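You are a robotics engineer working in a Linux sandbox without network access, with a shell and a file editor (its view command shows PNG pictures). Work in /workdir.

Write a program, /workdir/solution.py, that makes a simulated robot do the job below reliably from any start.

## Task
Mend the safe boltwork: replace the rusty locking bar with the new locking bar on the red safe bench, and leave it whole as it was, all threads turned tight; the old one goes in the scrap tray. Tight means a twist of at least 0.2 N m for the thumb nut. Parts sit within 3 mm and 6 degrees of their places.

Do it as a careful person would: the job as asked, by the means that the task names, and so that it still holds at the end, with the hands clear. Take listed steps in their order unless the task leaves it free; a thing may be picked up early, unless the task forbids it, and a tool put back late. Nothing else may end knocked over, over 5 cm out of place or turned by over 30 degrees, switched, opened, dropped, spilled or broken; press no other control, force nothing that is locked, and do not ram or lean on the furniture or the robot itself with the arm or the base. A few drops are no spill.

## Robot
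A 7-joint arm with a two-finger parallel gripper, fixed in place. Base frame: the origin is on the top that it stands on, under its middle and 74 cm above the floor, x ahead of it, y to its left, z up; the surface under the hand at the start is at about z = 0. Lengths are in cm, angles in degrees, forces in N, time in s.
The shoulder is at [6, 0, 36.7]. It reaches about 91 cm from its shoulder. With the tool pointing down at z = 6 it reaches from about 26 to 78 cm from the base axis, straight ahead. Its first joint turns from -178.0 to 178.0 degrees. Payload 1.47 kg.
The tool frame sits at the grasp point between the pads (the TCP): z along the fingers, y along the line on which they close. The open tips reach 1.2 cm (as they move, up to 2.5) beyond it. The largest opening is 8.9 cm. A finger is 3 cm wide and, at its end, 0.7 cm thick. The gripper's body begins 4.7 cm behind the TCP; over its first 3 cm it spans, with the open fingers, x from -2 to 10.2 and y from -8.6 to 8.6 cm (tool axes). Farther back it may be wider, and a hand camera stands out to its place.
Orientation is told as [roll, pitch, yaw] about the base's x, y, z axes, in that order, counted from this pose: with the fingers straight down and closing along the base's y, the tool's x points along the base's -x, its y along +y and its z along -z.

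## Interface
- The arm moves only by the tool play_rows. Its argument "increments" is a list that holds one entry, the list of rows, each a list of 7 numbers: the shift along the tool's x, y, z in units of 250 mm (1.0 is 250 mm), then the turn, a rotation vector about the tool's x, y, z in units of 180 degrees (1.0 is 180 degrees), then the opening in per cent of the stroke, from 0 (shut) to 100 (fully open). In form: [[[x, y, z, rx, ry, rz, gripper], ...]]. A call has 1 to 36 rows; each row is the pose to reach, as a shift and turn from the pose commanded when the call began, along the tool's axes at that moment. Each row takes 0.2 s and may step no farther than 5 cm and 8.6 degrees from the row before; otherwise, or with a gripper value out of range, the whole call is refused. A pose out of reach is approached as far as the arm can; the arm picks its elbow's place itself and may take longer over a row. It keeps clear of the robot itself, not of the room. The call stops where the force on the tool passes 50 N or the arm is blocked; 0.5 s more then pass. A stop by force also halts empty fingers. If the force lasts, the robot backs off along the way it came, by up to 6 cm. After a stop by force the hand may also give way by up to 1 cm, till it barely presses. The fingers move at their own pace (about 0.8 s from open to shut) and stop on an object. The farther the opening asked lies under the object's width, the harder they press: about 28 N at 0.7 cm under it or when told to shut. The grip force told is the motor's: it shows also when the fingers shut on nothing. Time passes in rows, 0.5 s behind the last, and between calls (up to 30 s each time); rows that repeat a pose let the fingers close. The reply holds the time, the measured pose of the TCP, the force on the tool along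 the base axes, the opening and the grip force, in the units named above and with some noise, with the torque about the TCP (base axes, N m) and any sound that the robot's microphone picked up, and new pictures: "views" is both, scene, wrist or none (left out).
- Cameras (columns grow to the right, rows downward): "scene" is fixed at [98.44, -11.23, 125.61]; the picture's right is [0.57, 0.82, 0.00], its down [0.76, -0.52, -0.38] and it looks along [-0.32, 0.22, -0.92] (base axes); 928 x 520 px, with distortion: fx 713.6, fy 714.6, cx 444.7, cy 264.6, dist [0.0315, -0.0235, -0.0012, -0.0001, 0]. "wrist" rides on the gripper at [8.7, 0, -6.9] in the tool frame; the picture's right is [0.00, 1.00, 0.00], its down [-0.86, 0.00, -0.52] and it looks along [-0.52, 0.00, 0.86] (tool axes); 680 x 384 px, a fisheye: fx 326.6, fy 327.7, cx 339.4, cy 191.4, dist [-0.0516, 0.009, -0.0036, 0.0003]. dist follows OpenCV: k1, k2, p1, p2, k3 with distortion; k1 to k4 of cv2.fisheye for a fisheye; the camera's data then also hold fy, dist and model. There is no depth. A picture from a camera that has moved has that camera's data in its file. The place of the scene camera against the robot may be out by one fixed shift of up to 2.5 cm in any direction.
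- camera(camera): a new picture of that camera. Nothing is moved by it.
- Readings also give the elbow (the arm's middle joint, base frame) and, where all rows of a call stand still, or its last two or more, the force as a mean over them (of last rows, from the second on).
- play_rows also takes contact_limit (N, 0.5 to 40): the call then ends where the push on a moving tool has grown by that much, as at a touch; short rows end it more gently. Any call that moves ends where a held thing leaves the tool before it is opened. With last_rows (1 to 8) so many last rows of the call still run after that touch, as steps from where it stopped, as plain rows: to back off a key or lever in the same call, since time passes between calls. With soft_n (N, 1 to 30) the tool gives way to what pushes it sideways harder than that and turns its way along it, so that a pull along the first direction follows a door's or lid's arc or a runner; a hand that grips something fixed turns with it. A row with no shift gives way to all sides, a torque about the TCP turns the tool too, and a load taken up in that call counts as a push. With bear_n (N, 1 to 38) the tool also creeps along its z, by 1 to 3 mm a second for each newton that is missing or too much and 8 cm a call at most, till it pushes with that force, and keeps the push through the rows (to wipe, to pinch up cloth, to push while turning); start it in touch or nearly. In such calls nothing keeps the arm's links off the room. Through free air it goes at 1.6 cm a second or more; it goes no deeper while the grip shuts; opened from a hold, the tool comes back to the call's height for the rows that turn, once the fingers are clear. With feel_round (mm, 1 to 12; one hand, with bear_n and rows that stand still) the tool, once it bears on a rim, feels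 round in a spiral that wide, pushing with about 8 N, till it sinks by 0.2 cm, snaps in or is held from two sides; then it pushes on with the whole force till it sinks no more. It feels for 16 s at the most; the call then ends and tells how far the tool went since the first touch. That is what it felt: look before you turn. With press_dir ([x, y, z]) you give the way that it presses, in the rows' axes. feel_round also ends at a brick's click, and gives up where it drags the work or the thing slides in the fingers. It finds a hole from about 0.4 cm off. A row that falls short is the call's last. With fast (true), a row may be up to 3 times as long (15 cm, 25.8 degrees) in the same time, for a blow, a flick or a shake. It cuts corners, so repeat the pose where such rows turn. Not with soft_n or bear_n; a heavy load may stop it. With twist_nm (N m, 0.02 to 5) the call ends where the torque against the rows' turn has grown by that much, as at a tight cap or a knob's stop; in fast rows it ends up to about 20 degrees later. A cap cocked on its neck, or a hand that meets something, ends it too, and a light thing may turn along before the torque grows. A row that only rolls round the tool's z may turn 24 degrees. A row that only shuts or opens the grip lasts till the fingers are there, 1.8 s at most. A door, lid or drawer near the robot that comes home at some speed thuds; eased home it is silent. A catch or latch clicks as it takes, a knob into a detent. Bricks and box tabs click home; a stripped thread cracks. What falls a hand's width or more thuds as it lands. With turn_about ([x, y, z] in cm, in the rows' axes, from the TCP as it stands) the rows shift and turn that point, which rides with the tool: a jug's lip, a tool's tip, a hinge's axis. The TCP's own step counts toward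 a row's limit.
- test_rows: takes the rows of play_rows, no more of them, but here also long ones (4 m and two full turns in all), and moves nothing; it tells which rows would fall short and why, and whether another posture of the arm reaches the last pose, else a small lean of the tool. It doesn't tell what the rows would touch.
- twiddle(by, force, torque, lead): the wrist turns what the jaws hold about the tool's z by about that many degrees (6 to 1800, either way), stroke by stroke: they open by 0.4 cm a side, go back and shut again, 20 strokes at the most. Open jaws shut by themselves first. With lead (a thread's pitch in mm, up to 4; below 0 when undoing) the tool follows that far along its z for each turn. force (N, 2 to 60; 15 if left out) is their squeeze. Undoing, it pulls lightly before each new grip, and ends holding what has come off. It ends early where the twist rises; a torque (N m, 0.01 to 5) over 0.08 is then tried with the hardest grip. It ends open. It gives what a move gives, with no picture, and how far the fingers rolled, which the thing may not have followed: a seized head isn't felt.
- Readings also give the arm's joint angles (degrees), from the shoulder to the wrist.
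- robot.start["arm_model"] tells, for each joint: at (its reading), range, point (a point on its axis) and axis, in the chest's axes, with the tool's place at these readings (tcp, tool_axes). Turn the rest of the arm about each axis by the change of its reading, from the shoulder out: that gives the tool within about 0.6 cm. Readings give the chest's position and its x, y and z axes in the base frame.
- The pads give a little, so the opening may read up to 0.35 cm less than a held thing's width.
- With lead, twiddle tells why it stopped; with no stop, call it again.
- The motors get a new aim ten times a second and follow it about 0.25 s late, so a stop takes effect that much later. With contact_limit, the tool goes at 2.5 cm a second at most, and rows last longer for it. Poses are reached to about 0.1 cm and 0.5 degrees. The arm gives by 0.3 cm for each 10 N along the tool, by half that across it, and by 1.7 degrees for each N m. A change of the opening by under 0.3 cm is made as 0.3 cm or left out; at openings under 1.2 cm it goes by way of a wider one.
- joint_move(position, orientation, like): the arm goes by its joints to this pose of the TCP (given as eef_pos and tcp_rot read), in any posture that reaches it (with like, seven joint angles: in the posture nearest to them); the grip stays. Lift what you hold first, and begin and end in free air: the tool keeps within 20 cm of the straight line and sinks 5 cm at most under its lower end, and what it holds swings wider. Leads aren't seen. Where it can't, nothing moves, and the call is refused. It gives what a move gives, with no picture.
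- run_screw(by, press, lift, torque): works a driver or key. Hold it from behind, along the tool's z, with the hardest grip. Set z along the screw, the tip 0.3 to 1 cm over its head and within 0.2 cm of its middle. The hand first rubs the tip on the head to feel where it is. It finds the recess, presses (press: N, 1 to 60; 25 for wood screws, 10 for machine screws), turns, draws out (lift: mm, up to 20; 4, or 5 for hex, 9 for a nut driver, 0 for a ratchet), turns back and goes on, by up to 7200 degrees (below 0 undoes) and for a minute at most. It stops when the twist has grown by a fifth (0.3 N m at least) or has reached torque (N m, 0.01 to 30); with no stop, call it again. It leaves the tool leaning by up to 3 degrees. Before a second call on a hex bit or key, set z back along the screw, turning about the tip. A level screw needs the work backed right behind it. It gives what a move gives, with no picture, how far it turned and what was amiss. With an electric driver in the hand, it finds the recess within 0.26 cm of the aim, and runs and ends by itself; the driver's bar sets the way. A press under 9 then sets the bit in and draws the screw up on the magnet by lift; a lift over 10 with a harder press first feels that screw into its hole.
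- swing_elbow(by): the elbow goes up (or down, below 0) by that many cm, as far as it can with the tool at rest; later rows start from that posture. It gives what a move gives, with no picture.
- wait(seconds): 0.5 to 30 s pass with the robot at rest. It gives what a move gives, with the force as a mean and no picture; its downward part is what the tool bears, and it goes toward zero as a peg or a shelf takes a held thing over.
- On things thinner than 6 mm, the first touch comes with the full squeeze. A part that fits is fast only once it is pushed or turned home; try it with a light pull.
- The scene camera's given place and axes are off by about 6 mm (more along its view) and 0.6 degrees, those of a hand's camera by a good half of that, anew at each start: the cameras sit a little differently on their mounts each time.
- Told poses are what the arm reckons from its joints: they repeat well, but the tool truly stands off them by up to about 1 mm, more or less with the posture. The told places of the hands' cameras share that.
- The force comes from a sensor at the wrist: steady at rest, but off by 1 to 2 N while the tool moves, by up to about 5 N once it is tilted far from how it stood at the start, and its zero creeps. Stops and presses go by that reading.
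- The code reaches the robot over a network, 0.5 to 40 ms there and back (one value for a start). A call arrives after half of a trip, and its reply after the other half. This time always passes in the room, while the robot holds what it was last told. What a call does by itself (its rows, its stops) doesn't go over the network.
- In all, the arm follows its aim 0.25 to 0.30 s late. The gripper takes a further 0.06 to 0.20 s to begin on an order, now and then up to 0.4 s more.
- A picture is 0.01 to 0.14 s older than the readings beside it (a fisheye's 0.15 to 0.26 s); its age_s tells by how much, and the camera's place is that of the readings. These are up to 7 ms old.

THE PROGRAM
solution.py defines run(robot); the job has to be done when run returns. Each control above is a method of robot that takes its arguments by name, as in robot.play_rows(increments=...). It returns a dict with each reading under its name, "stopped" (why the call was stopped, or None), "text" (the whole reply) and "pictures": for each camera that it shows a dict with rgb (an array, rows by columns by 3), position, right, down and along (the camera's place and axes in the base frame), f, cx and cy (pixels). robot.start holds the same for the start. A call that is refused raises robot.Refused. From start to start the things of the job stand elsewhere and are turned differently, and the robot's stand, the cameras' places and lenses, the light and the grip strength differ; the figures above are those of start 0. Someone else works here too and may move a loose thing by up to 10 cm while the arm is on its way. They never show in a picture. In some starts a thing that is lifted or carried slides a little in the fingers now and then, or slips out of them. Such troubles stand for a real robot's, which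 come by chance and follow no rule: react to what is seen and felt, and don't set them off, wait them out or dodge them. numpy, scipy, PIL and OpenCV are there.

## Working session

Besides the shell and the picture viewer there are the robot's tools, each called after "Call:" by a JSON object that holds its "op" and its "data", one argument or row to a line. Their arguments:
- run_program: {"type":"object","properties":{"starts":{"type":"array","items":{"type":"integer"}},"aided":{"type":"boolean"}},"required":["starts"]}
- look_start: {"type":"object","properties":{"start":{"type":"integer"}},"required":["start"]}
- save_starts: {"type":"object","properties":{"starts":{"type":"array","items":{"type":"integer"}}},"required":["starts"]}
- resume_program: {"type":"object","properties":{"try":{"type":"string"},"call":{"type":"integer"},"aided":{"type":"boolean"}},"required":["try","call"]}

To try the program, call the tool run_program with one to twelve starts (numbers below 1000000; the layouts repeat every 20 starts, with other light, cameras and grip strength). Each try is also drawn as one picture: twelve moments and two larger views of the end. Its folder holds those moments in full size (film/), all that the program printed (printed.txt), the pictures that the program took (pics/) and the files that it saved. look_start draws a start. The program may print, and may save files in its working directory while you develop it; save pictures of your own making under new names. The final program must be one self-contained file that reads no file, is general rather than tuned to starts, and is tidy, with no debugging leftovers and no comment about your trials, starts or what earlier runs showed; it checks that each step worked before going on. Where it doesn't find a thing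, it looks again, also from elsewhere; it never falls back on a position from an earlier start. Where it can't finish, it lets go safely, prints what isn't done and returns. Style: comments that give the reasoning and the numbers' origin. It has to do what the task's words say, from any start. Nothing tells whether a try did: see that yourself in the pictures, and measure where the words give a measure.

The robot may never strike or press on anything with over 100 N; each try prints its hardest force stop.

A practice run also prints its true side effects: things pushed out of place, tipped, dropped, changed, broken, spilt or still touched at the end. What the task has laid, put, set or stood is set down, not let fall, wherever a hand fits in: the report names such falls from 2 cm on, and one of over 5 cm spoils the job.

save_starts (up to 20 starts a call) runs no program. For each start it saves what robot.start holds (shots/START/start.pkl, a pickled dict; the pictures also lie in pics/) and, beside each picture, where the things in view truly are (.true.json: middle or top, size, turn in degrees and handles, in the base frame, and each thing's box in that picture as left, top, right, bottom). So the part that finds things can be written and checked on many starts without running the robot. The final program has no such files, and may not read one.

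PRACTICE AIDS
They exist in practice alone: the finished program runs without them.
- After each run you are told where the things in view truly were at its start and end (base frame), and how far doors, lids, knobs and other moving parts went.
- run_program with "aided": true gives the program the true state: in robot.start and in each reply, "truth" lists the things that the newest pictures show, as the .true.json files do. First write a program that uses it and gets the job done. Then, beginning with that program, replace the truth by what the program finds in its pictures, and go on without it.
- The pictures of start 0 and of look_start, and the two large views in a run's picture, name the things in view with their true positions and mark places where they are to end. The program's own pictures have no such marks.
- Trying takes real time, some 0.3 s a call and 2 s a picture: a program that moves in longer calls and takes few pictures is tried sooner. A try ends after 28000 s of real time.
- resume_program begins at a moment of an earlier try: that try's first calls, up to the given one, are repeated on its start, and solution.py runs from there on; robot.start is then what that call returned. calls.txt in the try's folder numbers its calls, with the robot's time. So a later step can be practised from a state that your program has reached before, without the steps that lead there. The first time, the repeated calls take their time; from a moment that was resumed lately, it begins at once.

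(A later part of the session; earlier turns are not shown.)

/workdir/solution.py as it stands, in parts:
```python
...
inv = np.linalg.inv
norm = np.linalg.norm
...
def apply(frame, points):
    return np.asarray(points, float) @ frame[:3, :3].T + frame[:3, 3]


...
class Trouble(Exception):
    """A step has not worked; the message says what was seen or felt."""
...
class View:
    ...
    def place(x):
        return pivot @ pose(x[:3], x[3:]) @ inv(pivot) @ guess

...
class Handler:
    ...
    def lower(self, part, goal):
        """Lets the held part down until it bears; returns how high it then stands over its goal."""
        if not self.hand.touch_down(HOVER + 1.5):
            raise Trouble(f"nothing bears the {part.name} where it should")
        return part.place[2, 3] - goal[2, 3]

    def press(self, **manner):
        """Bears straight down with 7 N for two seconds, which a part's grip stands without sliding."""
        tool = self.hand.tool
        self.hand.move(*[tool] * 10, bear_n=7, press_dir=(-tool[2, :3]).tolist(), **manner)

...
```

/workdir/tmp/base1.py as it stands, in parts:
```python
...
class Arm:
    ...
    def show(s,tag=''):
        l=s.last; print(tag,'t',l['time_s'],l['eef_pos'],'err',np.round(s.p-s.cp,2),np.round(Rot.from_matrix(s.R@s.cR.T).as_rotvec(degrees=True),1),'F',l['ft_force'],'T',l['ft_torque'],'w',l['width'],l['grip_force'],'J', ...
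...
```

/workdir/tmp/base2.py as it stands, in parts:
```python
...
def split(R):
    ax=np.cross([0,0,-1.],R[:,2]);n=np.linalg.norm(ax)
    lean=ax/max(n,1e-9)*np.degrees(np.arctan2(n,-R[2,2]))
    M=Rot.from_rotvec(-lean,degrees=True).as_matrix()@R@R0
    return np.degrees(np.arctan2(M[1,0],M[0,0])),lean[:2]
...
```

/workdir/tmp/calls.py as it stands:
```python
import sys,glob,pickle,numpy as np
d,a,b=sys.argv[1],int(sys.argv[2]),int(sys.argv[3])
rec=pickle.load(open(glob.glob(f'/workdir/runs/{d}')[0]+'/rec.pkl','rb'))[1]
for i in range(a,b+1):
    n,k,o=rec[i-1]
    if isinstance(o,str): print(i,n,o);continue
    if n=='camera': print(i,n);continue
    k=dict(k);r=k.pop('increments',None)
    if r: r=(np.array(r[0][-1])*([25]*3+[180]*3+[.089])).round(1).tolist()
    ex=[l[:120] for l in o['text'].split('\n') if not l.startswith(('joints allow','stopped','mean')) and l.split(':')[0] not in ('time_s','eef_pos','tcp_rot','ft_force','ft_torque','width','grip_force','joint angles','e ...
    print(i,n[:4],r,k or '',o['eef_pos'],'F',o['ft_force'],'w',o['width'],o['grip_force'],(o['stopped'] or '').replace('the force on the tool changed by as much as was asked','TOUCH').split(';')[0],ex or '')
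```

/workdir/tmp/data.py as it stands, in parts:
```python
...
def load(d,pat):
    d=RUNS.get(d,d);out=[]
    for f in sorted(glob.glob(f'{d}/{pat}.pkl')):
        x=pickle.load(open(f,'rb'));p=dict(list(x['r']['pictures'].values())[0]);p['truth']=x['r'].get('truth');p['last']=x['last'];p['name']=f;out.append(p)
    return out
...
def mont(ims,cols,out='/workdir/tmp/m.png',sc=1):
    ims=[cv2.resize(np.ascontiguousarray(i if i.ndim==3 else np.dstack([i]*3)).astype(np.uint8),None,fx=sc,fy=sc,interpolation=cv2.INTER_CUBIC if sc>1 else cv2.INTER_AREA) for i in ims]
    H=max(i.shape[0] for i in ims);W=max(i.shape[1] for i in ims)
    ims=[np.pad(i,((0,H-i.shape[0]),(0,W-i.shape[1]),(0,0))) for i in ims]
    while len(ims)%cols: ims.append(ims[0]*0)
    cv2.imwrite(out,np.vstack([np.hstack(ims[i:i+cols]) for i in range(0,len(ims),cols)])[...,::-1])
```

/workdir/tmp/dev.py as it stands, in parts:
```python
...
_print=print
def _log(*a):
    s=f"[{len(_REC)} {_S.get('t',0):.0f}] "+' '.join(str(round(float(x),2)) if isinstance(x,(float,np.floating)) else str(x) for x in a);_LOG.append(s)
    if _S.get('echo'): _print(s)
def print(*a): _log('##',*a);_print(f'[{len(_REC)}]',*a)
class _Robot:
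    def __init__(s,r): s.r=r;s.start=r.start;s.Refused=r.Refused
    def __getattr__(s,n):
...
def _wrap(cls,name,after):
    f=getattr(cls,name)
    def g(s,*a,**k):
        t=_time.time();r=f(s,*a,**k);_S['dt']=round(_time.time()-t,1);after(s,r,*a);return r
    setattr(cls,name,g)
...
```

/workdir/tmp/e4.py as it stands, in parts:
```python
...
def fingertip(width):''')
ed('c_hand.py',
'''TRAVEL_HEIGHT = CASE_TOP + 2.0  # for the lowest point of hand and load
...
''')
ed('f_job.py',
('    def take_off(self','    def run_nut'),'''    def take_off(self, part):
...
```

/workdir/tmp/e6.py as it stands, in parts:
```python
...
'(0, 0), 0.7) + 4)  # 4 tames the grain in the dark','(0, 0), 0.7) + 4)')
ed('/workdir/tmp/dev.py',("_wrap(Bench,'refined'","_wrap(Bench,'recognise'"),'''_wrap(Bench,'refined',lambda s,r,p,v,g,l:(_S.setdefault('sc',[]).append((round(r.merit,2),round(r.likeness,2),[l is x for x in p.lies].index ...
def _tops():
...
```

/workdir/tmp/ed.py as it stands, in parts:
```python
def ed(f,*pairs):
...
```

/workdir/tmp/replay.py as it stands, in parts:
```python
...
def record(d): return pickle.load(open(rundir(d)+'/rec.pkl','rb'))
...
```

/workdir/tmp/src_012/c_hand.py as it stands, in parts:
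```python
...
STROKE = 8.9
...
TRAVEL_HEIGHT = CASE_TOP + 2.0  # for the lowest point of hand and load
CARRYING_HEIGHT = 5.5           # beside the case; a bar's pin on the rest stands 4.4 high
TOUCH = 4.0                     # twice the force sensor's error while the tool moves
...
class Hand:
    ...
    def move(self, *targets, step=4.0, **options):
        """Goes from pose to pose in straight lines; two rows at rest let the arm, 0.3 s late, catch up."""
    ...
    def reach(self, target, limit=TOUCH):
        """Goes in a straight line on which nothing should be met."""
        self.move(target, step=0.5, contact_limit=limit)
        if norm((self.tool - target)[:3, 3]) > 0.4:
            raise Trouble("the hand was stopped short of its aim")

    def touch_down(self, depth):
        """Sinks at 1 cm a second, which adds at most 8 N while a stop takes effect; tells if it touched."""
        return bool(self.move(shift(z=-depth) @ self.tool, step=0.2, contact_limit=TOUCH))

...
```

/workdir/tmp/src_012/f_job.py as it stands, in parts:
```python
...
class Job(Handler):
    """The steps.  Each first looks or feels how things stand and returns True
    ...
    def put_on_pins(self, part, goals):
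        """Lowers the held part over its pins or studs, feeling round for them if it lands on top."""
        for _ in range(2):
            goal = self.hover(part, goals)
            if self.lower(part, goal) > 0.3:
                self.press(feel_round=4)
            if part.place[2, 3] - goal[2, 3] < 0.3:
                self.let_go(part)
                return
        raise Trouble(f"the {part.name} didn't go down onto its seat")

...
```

```bash
cd /workdir/tmp && grep -h -B3 -A6 "has left the fingers" ../runs/0{09,10}*/log.txt | grep -E "STOP|grip|see" | cut -c1-150; cat > e7.py <<'E'
from ed import ed
ed('c_hand.py',('        self.move(target, step=0.5, contact_limit=limit)','    def touch_down'),'''        for _ in range(2):  # after a press, the first move starts from too deep
            stopped = self.move(target, step=0.5, contact_limit=limit)
            if norm((self.tool - target)[:3, 3]) < 0.4:
                return
            if stopped:
                break
        raise Trouble("the hand was stopped short of its aim")

''','CARRYING_HEIGHT = 5.5 ','CARRYING_HEIGHT = 5.0 ')
ed('f_job.py',('''            if self.lower(part, goal) > 0.3:
                self.press(feel_round=4)''','''            if part.place[2, 3] - goal[2, 3] < 0.3'''),'''            self.lower(part, goal)
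            for manner in ({"soft_n": 2}, {"feel_round": 4}):
                if part.place[2, 3] - goal[2, 3] > 0.25:
                    self.press(**manner)
''')
E
python e7.py; cat > inject.py <<'E'

# ---- practice only: opens the fingers somewhere along the first carry of a step
_INJ={'p':PROB,'at':None,'armed':False}
_ins=Job.insist
def _insist(s,step): _INJ['armed']=True;_INJ['job']=s;return _ins(s,step)
Job.insist=_insist
def _held(s,r,part,h):
    rng=_INJ.setdefault('rng',np.random.default_rng(int(abs(s.bench.case[0,3])*1e4)))
    _INJ['at']=rng.uniform(1,38) if _INJ['armed'] and rng.random()<_INJ['p'].get(part.name.split()[0],0) else None;_INJ['armed']=False
_wrap(Handler,'hold',_held)
def _play(s,**k):
    f=_Robot.__getattr__(s,'play_rows');job=_INJ['job']
    if job.hand.load and _INJ['at'] is not None:
        rows=k['increments'][0];d=np.cumsum(norm(np.diff(np.vstack([[0,0,0],np.array(rows)[:,:3]*25]),axis=0),axis=1))
        if d[-1]>_INJ['at']:
            i=max(0,int(np.argmax(d>_INJ['at']))-1);w=100*(job.hand.width+1.6)/STROKE
            new=rows[:i]+[r[:6]+[w] for r in rows[i:i+2]];new+=new[-1:]*4+[new[-1][:6]+[0]]*3
            _INJ['at']=None;o=f(increments=[new]);_log('INJECT',job.hand.load.name,apply(inv(job.bench.case),o['eef_pos']).round(1),o['width']);return o
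        _INJ['at']-=d[-1]
    return f(**k)
_Robot.play_rows=_play
E
cat > build.sh <<'E'
#!/bin/bash
# build.sh [final | inject "{'thumb':.5,'guide':1,'bolt':1,'rusty':1,'new':1}"]
cd /workdir
cat src/[a-z]_*.py > solution.py
[ "$1" = final ] || cat tmp/dev.py >> solution.py
[ "$1" = inject ] && sed "s/PROB/$2/" tmp/inject.py >> solution.py
python -c "import solution" && wc -l solution.py; rm -rf __pycache__
E
python - <<'E'
from ed import ed
ed('/workdir/tmp/dev.py',"def print(*a): _log('##',*a);_print(f'[{len(_REC)}]',*a)","def print(*a):\n    _log('##',*a)\n    if 'Trying' not in a[0]: _print(f'[{len(_REC)}]',a[0][:130])")
E
./build.sh
```

```text
[188 844]  grip new locking bar [1.7  0.44 2.05] [  0.  19. 179.] [2.  2.7] 1.9
[197 865] STOP play_rows stopped in row 5: the held thing left the tool; the commanded pose is now the measured one 0.0 [37.28, 39.35, 14.65]
[201 872]  see new locking bar True [0.06, 0.06, 0.06, 0.06, 0.74, 0.84, 0.63, 0.54, 0.54, 0.61] [ -11.    -9.8    1.  -171.9    0. ] err [ 0.78 -0.11
[205 882]  see new locking bar True [0.82, 0.71] [ -11.    -9.8    1.  -172.8    0. ] err [ 0.71 -0.16  0.65] yaw 0 truetilt 90 0.1
[209 891]  see new locking bar True [0.8, 0.65] [ -11.    -9.8    1.  -172.9    0. ] err [ 0.71 -0.15  0.65] yaw 0 truetilt 90 0.1
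[110 544] STOP play_rows stopped in row 10: the held thing left the tool; the commanded pose is now the measured one 0.0 [62.27, 5.87, 36.07]
[114 550]  see guide strap True [0.0, 0.0, 0.83, 0.55, 0.56] [  8.5 -12.1   0.  -94.4   0. ] err [-0.07 -0.03 -0.05] yaw 179 truetilt 180 0.3
[118 557]  see bolt carrier True [0.76] [-7.7 -0.1  7.1 -0.4  0. ] err [-0.1  -0.06 -0.18] yaw -1 truetilt 0 0.1
[118 557]  grip bolt carrier [-2.9  0.   2.6] [-0.  0.  0.] [0.35 3.5 ] 0.0
[388 1135]  grip new locking bar [-0.3 -0.   1.7] [ -0.  -0. 180.] [0.  3.4] 0.0
[395 1149] STOP play_rows stopped in row 10: the held thing left the tool; the commanded pose is now the measured one 0.0 [-24.13, -55.24, 7.35]
[400 1158]  see new locking bar True [0.09, 0.07, 0.09, 0.07, 0.78, 0.66, 0.42, 0.44, 0.21, 0.22] [-34.3 -25.7   1.  101.8   2.6] err [-0.09  0.03 -0.
[400 1158]  grip new locking bar [-0.3 -0.   1.7] [ -0.  -0. 180.] [0.02 3.4 ] 0.0
[78 636] STOP play_rows stopped in row 5: the held thing left the tool; the commanded pose is now the measured one 0.0 [41.52, 52.8, 14.32]
[82 642]  see thumb nut True [0.2, 0.2, 0.88, 0.23] [  2.9 -21.6  -0.  -89.9   0. ] err [ 0.18 -0.24  0.  ] yaw -125 truetilt 0 0.3
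[86 647]  see thumb nut True [0.83] [  2.9 -21.6  -0.  -90.    0. ] err [ 0.17 -0.26  0.  ] yaw -125 truetilt 0 0.1
[90 654]  see guide strap True [0.76] [-0.  -0.   7.2  0.1  0. ] err [ 0.16 -0.12 -0.06] yaw -0 truetilt 0 0.1
[90 654]  grip guide strap [ 0.  -0.   2.6] [ -0.   0. -90.] [0.62 3.6 ] 0.0
[42 255] STOP play_rows stopped in row 6: the held thing left the tool; the commanded pose is now the measured one 0.0 [28.74, -42.6, 14.44]
[47 267]  see thumb nut True [-0.01, -0.01, 0.68] [-8.2 -6.7  6.8 -0.1  0. ] err [ 0.17  0.14 -0.41] yaw 9 truetilt 112 0.1
[51 272]  see thumb nut True [0.59, 0.59, 0.6] [-8.4 -6.6  6.6 -0.   0. ] err [ 0.16  0.31 -0.57] yaw 9 truetilt 112 0.2
[51 272]  grip thumb nut [-0.    0.    2.78] [-0. -0. 60.] [0.8 4. ] 0.1
[318 988]  grip thumb nut [0.   0.   2.78] [ -0.   0. -80.] [0.01 4.  ] 0.3
[326 1003] STOP play_rows stopped in row 6: the held thing left the tool; the commanded pose is now the measured one 0.0 [17.11, -47.81, 5.53]
[331 1013]  see thumb nut True [0.36, 0.36, 0.62] [ -5.5 -16.7  -0.   44.7   0. ] err [ 0.3  -0.26 -0.4 ] yaw 124 truetilt 90 0.1
[331 1013]  grip thumb nut [0.   0.   2.78] [ -0.   0. -80.] [0.01 4.  ] 0.3
[339 1029] STOP play_rows stopped in row 8: the held thing left the tool; the commanded pose is now the measured one 0.0 [17.2, -47.82, 6.58]
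[352 1051]  see thumb nut True [0.67, 0.67, 0.68] [ -7.2 -16.2  -0.   44.5   0. ] err [ 0.14  0.31 -0.4 ] yaw 36 truetilt 90 0.1
[352 1051]  grip thumb nut [0.   0.   2.78] [ -0.   0. -80.] [0.01 4.  ] 0.3
[382 1118]  see thumb nut True [0.81] [13.   1.4 -0.  -0.   0. ] err [ 0.04 -0.02  0.  ] yaw -165 truetilt 0 0.1
[382 1118]  grip thumb nut [-0.38  0.14  3.7 ] [ -5. -30. -20.] [1.71 4.  ] 0.5
[402 1162]  see thumb nut True [0.66, 0.66, 0.68, 0.18] [ 14.4 -19.2  -0.   44.7   0. ] err [ 0.16 -0.24 -0.4 ] yaw -43 truetilt 90 0.1
[402 1162]  grip thumb nut [0.   0.   2.78] [ -0.   0. -80.] [0.03 4.  ] 0.3
1698 solution.py
```

Call:
{"op": "run_program", "data": {
  "starts": [23,24,28,31,34,39],
  "aided": true
}}

```text
start 23: the program ran to its end; ended at 1308 s after 352 calls; force stops 0; side effects: none; picture: runs/013_start23/film.png
truly, at the start (base frame, cm): locking bar middle [30.0, 48.2, 6.9], turned 90.0 degrees; locking bar middle [40.5, 55.3, 1.7], turned 31.0 degrees; locking bar middle [20.0, 48.2, 6.9], turned 90.0 degrees; bolt carrier middle [25.0, 41.3, 7.6], turned 90.0 degrees; guide strap middle [25.0, 51.4, 7.6], turned 90.0 degrees; thumb nut middle [27.5, 51.4, 8.8], turned 90.0 degrees; thumb nut middle [22.5, 51.4, 8.8], turned 90.0 degrees; rusty locking bar middle [25.0, 48.2, 6.9], turned 90.0 degrees; scrap tray top [16.3, 60.7, 0.4], turned -91.0 degrees; leaflet middle [-7.3, 53.7, 13.3], turned 87.0 degrees; scrap tray middle [16.3, 60.7, 1.2], turned -91.0 degrees
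truly, at the end (base frame, cm): locking bar middle [30.0, 48.2, 6.9], turned 90.0 degrees; locking bar middle [25.0, 48.2, 6.9], turned 90.0 degrees; locking bar middle [20.0, 48.2, 6.9], turned 90.0 degrees; bolt carrier middle [25.0, 41.2, 7.6], turned 90.0 degrees; guide strap middle [25.1, 51.5, 7.6], turned 90.0 degrees; thumb nut middle [27.5, 51.4, 8.8], turned 72.0 degrees; thumb nut middle [22.5, 51.4, 8.8], turned -117.0 degrees; rusty locking bar middle [15.1, 60.7, 2.1], turned 88.0 degrees; scrap tray top [16.3, 60.7, 0.4], turned -91.0 degrees; scrap tray middle [16.3, 60.7, 1.2], turned -91.0 degrees; leaflet middle [-7.3, 53.7, 13.3], turned 87.0 degrees
[351] The boltwork is mended.

start 24: the program ran to its end; ended at 1318 s after 347 calls; force stops 0; side effects: none; picture: runs/013_start24/film.png
truly, at the start (base frame, cm): locking bar middle [55.3, 20.0, 6.9], turned 45.0 degrees; locking bar middle [71.2, 22.1, 1.7], turned 100.0 degrees; locking bar middle [48.2, 27.0, 6.9], turned 45.0 degrees; bolt carrier middle [46.8, 18.6, 7.6], turned 45.0 degrees; guide strap middle [54.0, 25.8, 7.6], turned 45.0 degrees; thumb nut middle [55.8, 24.0, 8.8], turned 45.0 degrees; thumb nut middle [52.2, 27.5, 8.8], turned 45.0 degrees; rusty locking bar middle [51.8, 23.5, 6.9], turned 45.0 degrees; scrap tray top [54.6, 37.8, 0.4], turned -121.0 degrees; scrap tray middle [54.6, 37.8, 1.2], turned -121.0 degrees; leaflet middle [24.5, 47.8, 13.3], turned 42.0 degrees
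truly, at the end (base frame, cm): locking bar middle [55.3, 19.9, 6.9], turned 45.0 degrees; locking bar middle [51.7, 23.5, 6.9], turned 45.0 degrees; locking bar middle [48.2, 27.0, 6.9], turned 45.0 degrees; bolt carrier middle [46.8, 18.6, 7.6], turned 45.0 degrees; guide strap middle [54.1, 25.8, 7.6], turned 45.0 degrees; thumb nut middle [55.8, 24.0, 8.8], turned 36.0 degrees; thumb nut middle [52.2, 27.5, 8.8], turned -129.0 degrees; rusty locking bar middle [54.6, 37.7, 2.1], turned 44.0 degrees; scrap tray top [54.6, 37.8, 0.4], turned -121.0 degrees; scrap tray middle [54.6, 37.8, 1.2], turned -121.0 degrees; leaflet middle [24.5, 47.8, 13.3], turned 42.0 degrees; motor block middle [77.8, 14.2, 1.1], turned 31.0 degrees
[346] The boltwork is mended.

start 28: the program ran to its end; ended at 1293 s after 349 calls; force stops 0; side effects: none; picture: runs/013_start28/film.png
truly, at the start (base frame, cm): locking bar middle [34.1, 41.2, 6.9], turned 45.0 degrees; locking bar middle [46.7, 42.7, 1.7], turned 71.0 degrees; locking bar middle [27.0, 48.2, 6.9], turned 45.0 degrees; bolt carrier middle [25.6, 39.8, 7.6], turned 45.0 degrees; guide strap middle [32.8, 47.0, 7.6], turned 45.0 degrees; thumb nut middle [34.6, 45.2, 8.8], turned 45.0 degrees; thumb nut middle [31.0, 48.7, 8.8], turned 45.0 degrees; rusty locking bar middle [30.5, 44.7, 6.9], turned 45.0 degrees; scrap tray top [38.2, 60.2, 0.4], turned -101.0 degrees; leaflet middle [12.9, 76.2, 13.3], turned 47.0 degrees
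truly, at the end (base frame, cm): locking bar middle [34.1, 41.2, 6.9], turned 45.0 degrees; locking bar middle [30.6, 44.6, 6.9], turned 45.0 degrees; locking bar middle [27.0, 48.2, 6.9], turned 45.0 degrees; bolt carrier middle [25.6, 39.8, 7.6], turned 45.0 degrees; guide strap middle [32.7, 46.9, 7.6], turned 45.0 degrees; thumb nut middle [34.6, 45.2, 8.8], turned -164.0 degrees; thumb nut middle [31.0, 48.7, 8.8], turned -143.0 degrees; rusty locking bar middle [38.1, 60.2, 2.1], turned 65.0 degrees; scrap tray top [38.2, 60.2, 0.4], turned -101.0 degrees; scrap tray middle [38.2, 60.2, 1.2], turned -101.0 degrees; leaflet middle [12.9, 76.2, 13.3], turned 47.0 degrees; motor block middle [56.6, 35.4, 1.1], turned 31.0 degrees
[348] The boltwork is mended.

start 31: the program ran to its end; ended at 1333 s after 366 calls; force stops 0; side effects: none; picture: runs/013_start31/film.png
truly, at the start (base frame, cm): locking bar middle [62.4, 12.9, 6.9], turned 45.0 degrees; locking bar middle [78.4, 14.6, 1.7], turned -157.0 degrees; locking bar middle [55.3, 20.0, 6.9], turned 45.0 degrees; bolt carrier middle [53.9, 11.5, 7.6], turned 45.0 degrees; guide strap middle [61.1, 18.7, 7.6], turned 45.0 degrees; thumb nut middle [62.9, 16.9, 8.8], turned 45.0 degrees; thumb nut middle [59.3, 20.5, 8.8], turned 45.0 degrees; rusty locking bar middle [58.8, 16.4, 6.9], turned 45.0 degrees; scrap tray top [62.2, 31.7, 0.4], turned -177.0 degrees; leaflet middle [31.6, 38.0, 13.3], turned 52.0 degrees; scrap tray middle [62.2, 31.7, 1.2], turned -177.0 degrees
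truly, at the end (base frame, cm): locking bar middle [62.4, 12.9, 6.9], turned 45.0 degrees; locking bar middle [58.9, 16.4, 6.9], turned 45.0 degrees; locking bar middle [55.3, 20.0, 6.9], turned 45.0 degrees; bolt carrier middle [53.8, 11.5, 7.6], turned 45.0 degrees; guide strap middle [61.2, 18.7, 7.6], turned 45.0 degrees; thumb nut middle [62.9, 16.9, 8.8], turned 30.0 degrees; thumb nut middle [59.3, 20.5, 8.8], turned -159.0 degrees; rusty locking bar middle [62.2, 31.7, 2.1], turned 18.0 degrees; scrap tray top [62.2, 31.7, 0.4], turned -177.0 degrees; scrap tray middle [62.2, 31.7, 1.2], turned -177.0 degrees; leaflet middle [31.6, 38.0, 13.3], turned 52.0 degrees; motor block middle [84.8, 7.1, 1.1], turned 31.0 degrees
[365] The boltwork is mended.

start 34: the program ran to its end; ended at 1037 s after 377 calls; force stops 0; side effects: none; picture: runs/013_start34/film.png
truly, at the start (base frame, cm): locking bar middle [34.1, 41.2, 6.9], turned 45.0 degrees; locking bar middle [44.9, 37.1, 1.7], turned -161.0 degrees; locking bar middle [27.0, 48.2, 6.9], turned 45.0 degrees; bolt carrier middle [25.6, 39.8, 7.6], turned 45.0 degrees; guide strap middle [32.8, 47.0, 7.6], turned 45.0 degrees; thumb nut middle [34.6, 45.2, 8.8], turned 45.0 degrees; thumb nut middle [31.0, 48.7, 8.8], turned 45.0 degrees; rusty locking bar middle [30.5, 44.7, 6.9], turned 45.0 degrees; scrap tray top [38.2, 59.7, 0.4], turned 6.0 degrees; motor block middle [56.6, 35.4, 1.1], turned 31.0 degrees
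truly, at the end (base frame, cm): 
[376] Stopped because the fingers can't get at the thumb nut. Not done: tightening thumb nut 1; tightening thumb nut 2; checking that th

start 39: the program ran to its end; ended at 1321 s after 345 calls; force stops 0; side effects: none; picture: runs/013_start39/film.png
truly, at the start (base frame, cm): locking bar middle [53.2, -40.0, 6.9], turned 0.0 degrees; locking bar middle [59.0, -50.8, 1.7], turned -134.0 degrees; locking bar middle [53.2, -30.0, 6.9], turned 0.0 degrees; bolt carrier middle [46.2, -35.0, 7.6], turned 0.0 degrees; guide strap middle [56.4, -35.0, 7.6], turned 0.0 degrees; thumb nut middle [56.4, -37.5, 8.8], turned 0.0 degrees; thumb nut middle [56.4, -32.5, 8.8], turned 0.0 degrees; rusty locking bar middle [53.2, -35.0, 6.9], turned 0.0 degrees; scrap tray top [71.7, -30.7, 0.4], turned 157.0 degrees
truly, at the end (base frame, cm): locking bar middle [53.2, -40.0, 6.9], turned 0.0 degrees; locking bar middle [53.2, -35.0, 6.9], turned 0.0 degrees; locking bar middle [53.2, -30.0, 6.9], turned 0.0 degrees; bolt carrier middle [46.3, -35.1, 7.6], turned 0.0 degrees; guide strap middle [56.4, -35.0, 7.6], turned 0.0 degrees; thumb nut middle [56.4, -37.5, 8.8], turned -12.0 degrees; thumb nut middle [56.4, -32.5, 8.8], turned -22.0 degrees; rusty locking bar middle [71.6, -30.7, 2.1], turned -22.0 degrees; scrap tray top [71.7, -30.7, 0.4], turned 157.0 degrees; scrap tray middle [71.7, -30.7, 1.2], turned 157.0 degrees; leaflet middle [62.8, -9.7, 13.3], turned -2.0 degrees; motor block middle [65.0, -60.0, 1.1], turned -14.0 degrees
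[344] The boltwork is mended.
```

```bash
cd /workdir && grep -E "##|STOP|HEARD|SLID|pressed" runs/013*/log.txt | cut -c6-200 | uniq -f3; grep -n -B6 -A16 "STOP" runs/013_start34/log.txt | cut -c1-175 | head -70
```

```text
013_start23/log.txt:[45 254]  held thumb nut SLID [ 0.29 -0.   -0.  ] turn 4.5 err [ 0.   -0.15  0.22] yaw 158 truetilt 0
013_start23/log.txt:[351 1306] ## The boltwork is mended.
013_start24/log.txt:[63 299] ## Trying again: the fingers can't get at the thumb nut.
013_start24/log.txt:[346 1316] ## The boltwork is mended.
013_start28/log.txt:[275 858]  pressed [ -0.   -2.5   8.7 179.6   0.3]
013_start28/log.txt:[348 1291] ## The boltwork is mended.
013_start31/log.txt:[174 675] ## Trying again: the new locking bar is no longer where it was.
013_start31/log.txt:[224 772] STOP play_rows stopped in row 12: the held thing left the tool 0.0 [45.48, -16.36, 8.17]
013_start31/log.txt:[224 772] ## Trying again: the bolt carrier has left the fingers.
013_start31/log.txt:[365 1330] ## The boltwork is mended.
013_start34/log.txt:[46 242] STOP play_rows stopped in row 12: the held thing left the tool 0.0 [43.64, 42.89, 14.17]
013_start34/log.txt:[46 242] HEARD thud
013_start34/log.txt:[46 242] ## Trying again: the thumb nut has left the fingers.
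013_start34/log.txt:[260 849] ## Trying again: the fingers can't get at the thumb nut.
013_start34/log.txt:[376 1035] ## Stopped because the fingers can't get at the thumb nut. Not done: tightening thumb nut 1; tightening thumb nut 2; checking that the rusty bar is still in the tra
013_start39/log.txt:[269 879]  pressed [ -0.1  -2.5   8.7 149.5   0.2]
013_start39/log.txt:[313 1104]  pressed [ -0.    2.5   8.7 150.2   0. ]
013_start39/log.txt:[344 1319] ## The boltwork is mended.
6-[30 49] OUT OF REACH
7-[31 49]  see thumb nut True 1.28(0.72)/0 [-0.1 -2.5  7.9 -0.2  0. ] err [-0.13 -0.03 -0.03] yaw -0 truetilt 0 0.1
8-[36 123] twiddle -910.0 11.24 3.84 None
9-[39 199] twiddle -900.0 11.5 3.72 None
10-[42 232] twiddle -360.0 12.09 2.4 it has come off its thread and is still held
11-[44 234]  held thumb nut  [ 0.  0. -0.] turn 0.0 err [ 0.   -0.1   0.13] yaw 22 truetilt 0
12:[46 242] STOP play_rows stopped in row 12: the held thing left the tool 0.0 [43.64, 42.89, 14.17]
13-[46 242] HEARD thud
14-[46 242] ## Trying again: the thumb nut has left the fingers.
15-[50 248] OUT OF REACH
16-[51 248]  see thumb nut True 1.05(0.74)/2 0.98(0.74)/1 0.98(0.69)/0 [  1.4  -7.    1.6 134.8 180. ]  1.1
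17-[55 254]  see thumb nut True 1.07(0.81)/2 1.05(0.77)/0 0.92(0.73)/1 [  1.5  -7.1   1.6 134.8 180. ]  0.4
18-[59 260]  see thumb nut True 1.23(0.76)/0 [-0.1  2.5  8.  -0.5  0. ]  0.1
19-[64 341] twiddle -911.0 11.27 3.72 None
20-[67 417] twiddle -900.0 11.48 3.6 None
21-[70 475] twiddle -600.0 12.21 2.56 it has come off its thread and is still held
22-[72 477]  held thumb nut  [ 0.  0. -0.] turn 0.0 
23-[81 507]  lower thumb nut 0.15 [-10.5 -16.5  -0.  176.9   0. ]
24-[88 521]  see thumb nut True 1.35(0.82)/0 1.05(0.83)/2 1.01(0.78)/1 [-10.6 -16.5  -0.  176.8   0. ]  0.3
25-[92 528] OUT OF REACH
26-[93 528]  see guide strap True 1.30(0.79)/0 [-0.  -0.   7.3 -0.4  0. ]  0.1
27-[93 528]  grip guide strap [-0.   0.   2.6] [-0. -0. 90.] [0.29 3.6 ] 0.0
28-[96 532] OUT OF REACH
```

View /workdir/runs/013_start34/film.png

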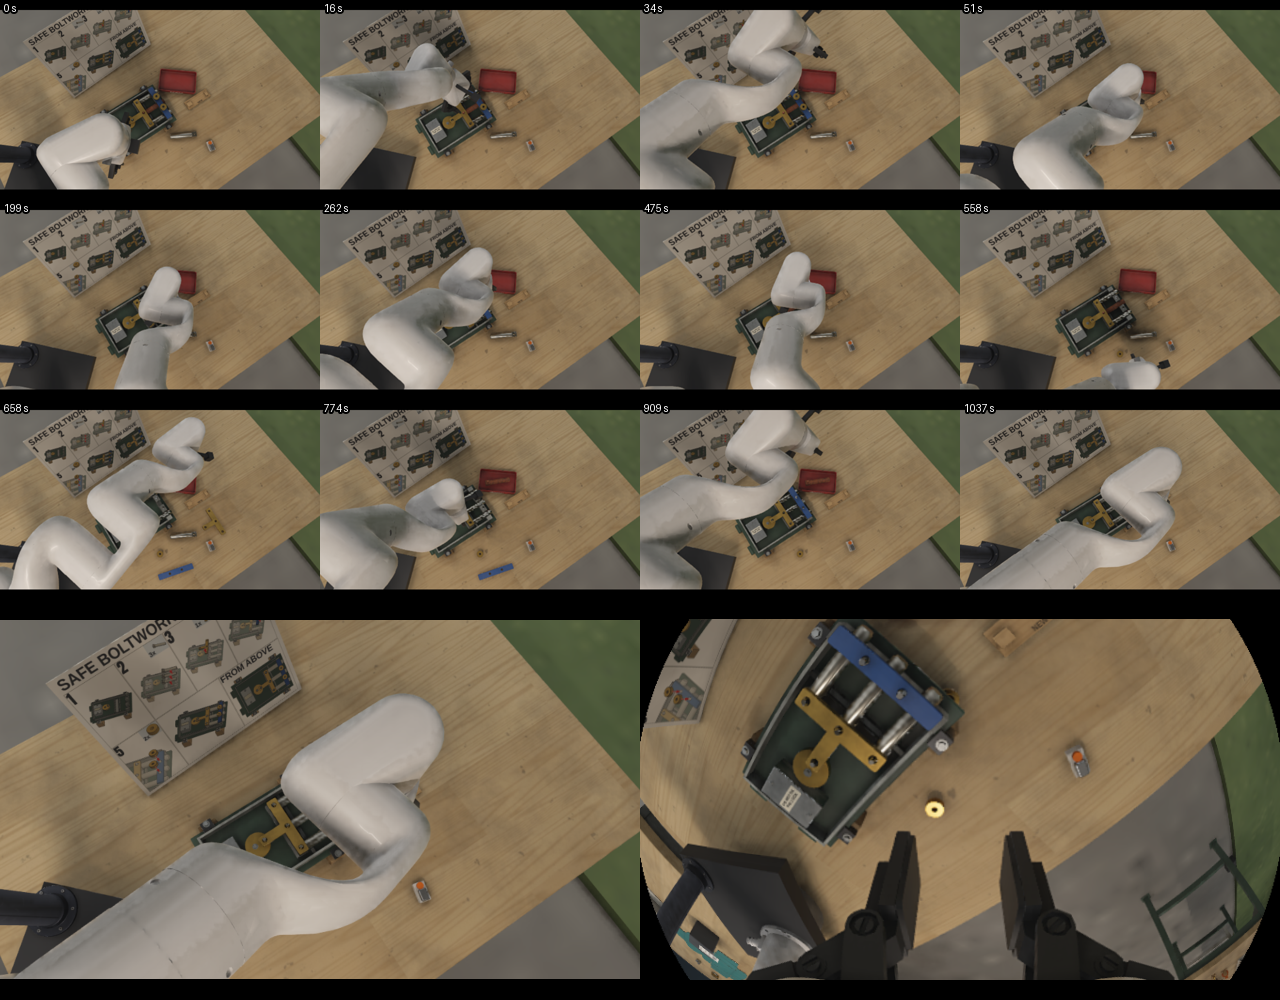

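```bash
cd /workdir/tmp && cat > show.py <<'E'
# show.py RUN CALL... : wrist pictures at or just before these calls
from replay import *
rec=record(sys.argv[1])[1];ims=[]
for c in sys.argv[2:]:
    i=max(i for i in range(int(c)) if rec[i][0]=='camera');ims.append(cv2.imdecode(list(rec[i][2]['pictures'].values())[0]['rgb'],1))
mont(ims,2)
E
python show.py 013_start34 53 55 258 260; grep -B5 -A8 "can't get" ../runs/013_start24/log.txt | cut -c1-170
```

```text
[42 248] twiddle -540.0 12.14 2.41 it has come off its thread and is still held
[44 250]  held thumb nut  [0. 0. 0.] turn -0.0 err [0.11 0.05 0.16] yaw 157 truetilt 0
[52 278]  lower thumb nut 0.14 [ -6.  -16.5   0.  145.1   0. ]
[59 292]  see thumb nut True 1.34(0.80)/0 1.02(0.80)/2 0.99(0.77)/1 [ -5.9 -16.6   0.  145.1   0. ] err [-0.02  0.01  0.  ] yaw 157 truetilt 0 0.5
[63 299]  see thumb nut True 1.05(0.49)/0 0.74(0.55)/1 0.74(0.54)/2 [ -1.5   5.1   6.  -91.7  81.9] err [-2.29  0.17 -2.68] yaw -92 truetilt 0 0.5
[63 299] ## Trying again: the fingers can't get at the thumb nut.
[67 306]  see thumb nut True 1.09(0.58)/0 0.86(0.61)/1 0.81(0.61)/2 [-0.   2.5  8.  -0.1  0. ] err [ 0.03  0.01 -0.04] yaw -0 truetilt 0 0.8
[72 376] twiddle -731.0 11.1 3.84 None
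[75 440] twiddle -720.0 11.29 3.71 None
[78 500] twiddle -720.0 11.99 2.41 it has come off its thread and is still held
[80 502]  held thumb nut  [ 0. -0.  0.] turn -0.0 err [ 0.    0.04 -0.07] yaw -22 truetilt 0
[85 518]  lower thumb nut -0.04 [ -9.  15.   0. 179.   0.]
[92 532]  see thumb nut True 1.36(0.83)/0 1.07(0.84)/2 1.02(0.80)/1 [ -9.   15.    0.  178.8   0. ] err [-0.04 -0.08  0.  ] yaw -22 truetilt 0 0.3
[96 540]  see guide strap True 1.24(0.72)/0 [-0.  -0.   7.2 -0.3  0. ] err [ 0.03 -0.07 -0.07] yaw -0 truetilt 0 0.1
```

View /workdir/tmp/m.png

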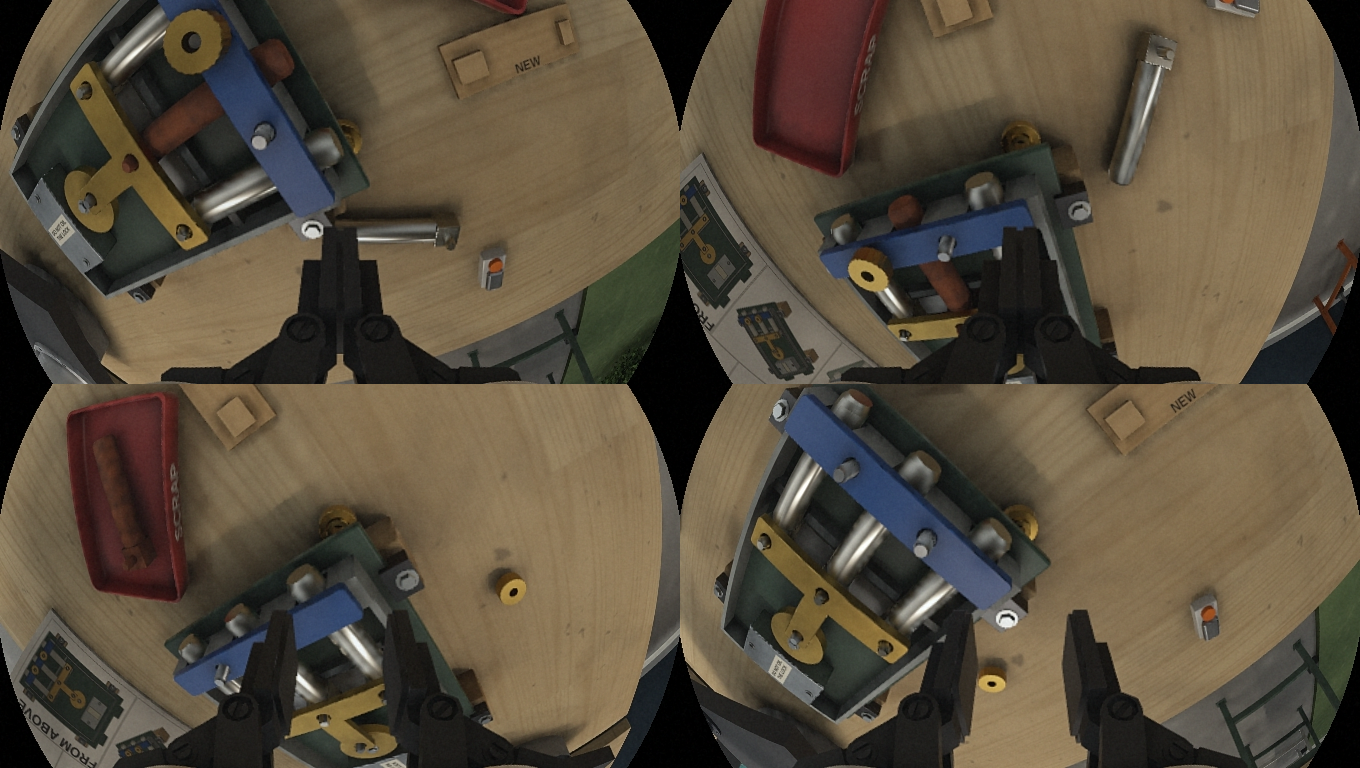

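```bash
cd /workdir/tmp && python show.py 013_start24 61 63; grep -h " survey" ../runs/01[23]*/log.txt | grep -v "start34" | cut -c1-150 | sort -k4,5 | awk '{$1="";$2="";print}' | uniq -w 40 | head -50; python calls.py 013_start34 42 46
```

```text
  survey new locking bar True 0.99(0.79)/0 0.84(0.76)/1 0.84(0.73)/2 [ 6.8 -12.9 1. 25.5 0. ] err [ 0.03 -0.04 -0.05] yaw -0 truetilt 0
  survey new locking bar True 0.98(0.69)/0 0.70(0.55)/2 0.68(0.54)/1 [ -10.3 -11.5 1. -167.8 0. ] err [ 0.12 -0.03 -0.05] yaw 2 truetil
  survey new locking bar True 0.99(0.75)/2 0.99(0.74)/1 0.91(0.66)/0 [ 2.7 -15.8 1. -133.5 90. ] err [ 0.53 -0.58 -0.7 ] yaw 0 truetil
  survey new locking bar True 0.92(0.75)/0 0.87(0.74)/2 0.87(0.74)/1 [ 16.9 -6.8 1.3 -45.5 0. ] err [ 0.13 0.2 -0.28] yaw 180 truetilt 1
  survey new locking bar True 0.95(0.68)/0 0.88(0.74)/2 0.88(0.74)/1 [ 1.7 -15.5 0.7 -28.5 2.9] err [ 0.07 0.15 -0.29] yaw 178 truetilt 0
  survey new locking bar True 1.03(0.75)/2 1.03(0.75)/1 0.85(0.71)/0 [ 9.7 -14.8 1. 53.6 90. ] err [-0.45 -0.01 -0.7 ] yaw -1 truetilt 0
  survey new locking bar True 1.09(0.77)/0 0.87(0.65)/1 0.86(0.64)/2 [ 4. -15.4 1. -59.1 0. ] err [-0.02 0.02 -0.05] yaw -0 truetilt 0
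  survey new locking bar True 0.91(0.75)/0 0.87(0.72)/2 0.87(0.72)/1 [ 11.7 -12.8 1. 94.1 2.5] err [ 0.09 -0.06 -0.32] yaw -2 truetilt 3
  survey new locking bar True 1.06(0.78)/0 0.82(0.75)/1 0.81(0.75)/2 [ 9.5 -15.2 0.9 -21.2 2.3] err [ 0.09 -0.02 -0.16] yaw -179 truetilt
  survey new locking bar False 0.57(0.37)/1 0.55(0.34)/2 0.47(0.21)/0 1.3
  survey new locking bar True 1.14(0.82)/2 1.06(0.76)/1 0.94(0.73)/0 [ 13.9 -3.4 1.2 -36.8 89.7] err [ 0.07 -0.02 -0.34] yaw 0 truetilt 90
  survey new locking bar False 0.57(0.35)/2 0.55(0.34)/1 0.47(0.21)/0 1.1
  survey new locking bar False 0.57(0.37)/1 0.57(0.36)/2 0.48(0.23)/0 1.2
  survey new locking bar False 0.56(0.34)/2 0.55(0.36)/1 0.44(0.19)/0 1.3
  survey new locking bar False 0.56(0.36)/1 0.56(0.35)/2 0.49(0.21)/0 1.0
  survey new locking bar False 0.56(0.37)/2 0.56(0.37)/1 0.47(0.21)/0 0.9
  survey new locking bar False 0.57(0.36)/2 0.56(0.36)/1 0.48(0.21)/0 1.0
  survey rusty locking bar True 1.08(0.81)/2 1.08(0.80)/1 0.99(0.86)/0 [ 12.9 5.2 1.3 156.7 90. ] 0.4
  survey rusty locking bar True 1.14(0.84)/2 1.14(0.84)/1 0.89(0.87)/0 [ 12.9 5.3 1.4 -23.6 90. ] 0.4
  survey rusty locking bar True 1.10(0.87)/0 1.06(0.81)/2 1.04(0.81)/1 [ 12.9 5.2 1.4 -23.7 0. ] 0.4
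  survey rusty locking bar True 1.15(0.88)/0 1.06(0.83)/1 1.05(0.81)/2 [ 12.9 5.2 1.3 -23.8 0. ] 0.4
  survey rusty locking bar True 1.07(0.82)/2 1.07(0.82)/1 1.02(0.87)/0 [ 12.9 5.2 1.3 156.2 89.4] 0.4
  survey rusty locking bar True 1.08(0.87)/0 1.03(0.80)/2 1.02(0.80)/1 [ 12.9 5.2 1.4 -23.8 0. ] 0.4
  survey rusty locking bar True 1.12(0.87)/0 1.08(0.82)/1 1.07(0.82)/2 [ 12.9 5.2 1.3 -24.1 0. ] 0.4
  survey scrap tray True 1.49(0.92)/0 [13.2 5.6 0. 34.7 0. ] 0.4
  survey scrap tray True 1.43(0.92)/0 [ 15.4 4.2 0. 155.4 0. ] 0.9
  survey scrap tray True 1.46(0.92)/0 [15.2 6.8 0. 66.3 0. ] 0.6
  survey scrap tray True 1.44(0.92)/0 [12.2 8.7 0. 63.8 0. ] 0.7
  survey scrap tray True 1.47(0.92)/0 [ 12.9 5.1 -0. 141.8 0. ] 0.5
  survey scrap tray True 1.42(0.93)/0 [ 8.8 8.1 0. 12.8 0. ] 0.4
  survey scrap tray True 1.40(0.92)/0 [ 9.4 8.7 0. -0.6 0. ] 1.0
  survey scrap tray True 1.44(0.93)/0 [ 9.9 8.4 0. 139.1 0. ] 0.5
  survey scrap tray True 1.48(0.93)/0 [10.6 9.7 -0. 72.7 0. ] 0.4
  survey scrap tray True 1.43(0.89)/0 [ 13. 5. -0. 141.8 0. ] 0.1
  survey scrap tray True 1.42(0.92)/0 [ 12.5 8.9 0. 154.1 0. ] 0.8
  survey scrap tray True 1.44(0.89)/0 [ 13. 5. -0. 141.7 0. ] 0.0
  survey scrap tray True 1.43(0.90)/0 [ 12.9 5. -0. 141.5 0. ] 0.1
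  survey scrap tray True 1.45(0.89)/0 [ 12.9 5. -0. 141.5 0. ] 0.1
  survey scrap tray True 1.43(0.89)/0 [ 12.9 5. -0. 141.8 0. ] 0.0
  survey scrap tray True 1.44(0.90)/0 [ 12.9 5. -0. 141.6 0. ] 0.1
  survey scrap tray True 1.43(0.90)/0 [ 12.9 5. -0. 141.7 0. ] 0.0
  survey thumb nut True 1.06(0.86)/1 0.97(0.74)/0 0.94(0.72)/2 [ 2.4 -6.3 1.2 -136.9 90. ] 0.6
  survey thumb nut True 1.37(0.86)/0 1.08(0.87)/2 1.08(0.86)/1 [-10.5 -16.6 -0. 176.6 0. ] 0.5
  survey thumb nut True 0.90(0.69)/1 0.75(0.50)/0 0.73(0.51)/2 [ 1. -7. 1.2 -42.8 90. ] 0.5
  survey thumb nut True 1.35(0.86)/0 1.07(0.86)/2 1.07(0.84)/1 [-10.4 -16.5 -0. 176.5 0. ] 0.4
  survey thumb nut True 0.94(0.74)/1 0.83(0.59)/0 0.79(0.57)/2 [ 1.4 -6.4 1.2 -79.3 90. ] 0.5
  survey thumb nut True 1.30(0.85)/0 1.08(0.83)/1 1.06(0.85)/2 [-10.6 -16.5 -0. 176.5 0. ] 0.5
  survey thumb nut True 0.85(0.65)/1 0.78(0.54)/0 0.76(0.54)/2 [ 1.7 -8.2 1.2 94.7 90. ] 0.5
  survey thumb nut True 1.35(0.87)/0 1.08(0.85)/1 1.07(0.86)/2 [-10.5 -16.5 -0. 176.3 0. ] 0.5
  survey thumb nut True 0.90(0.69)/1 0.82(0.58)/0 0.79(0.57)/2 [ 1.6 -6.4 1.2 -89.1 90. ] 0.6
42 twid None {'force': 30, 'by': -1800, 'lead': -1.25} [34.63, 45.14, 12.09] F [0.1, 0.2, -0.6] w 2.4 27.3 it has come off its thread and is still held ['fingers rolled: -360.0', 'strokes: 3']
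43 play [-0.0, -0.0, -2.3, 0.0, 0.0, 0.0, 0.0] {'contact_limit': 20} [34.59, 45.2, 14.43] F [0.3, 0.2, -0.7] w 2.4 28.0  
44 camera
45 play [-0.8, -6.0, 0.1, 0.0, 0.0, 138.9, 0.0]  [40.45, 43.73, 14.49] F [0.5, 0.4, -0.8] w 2.4 27.7  
46 play [-3.3, 5.0, 2.3, 0.0, -0.2, 138.4, 0.0]  [43.64, 42.89, 14.17] F [0.3, -0.1, -0.4] w 0.0 19.6 stopped in row 12: the held thing left the tool ['heard: thud']
```

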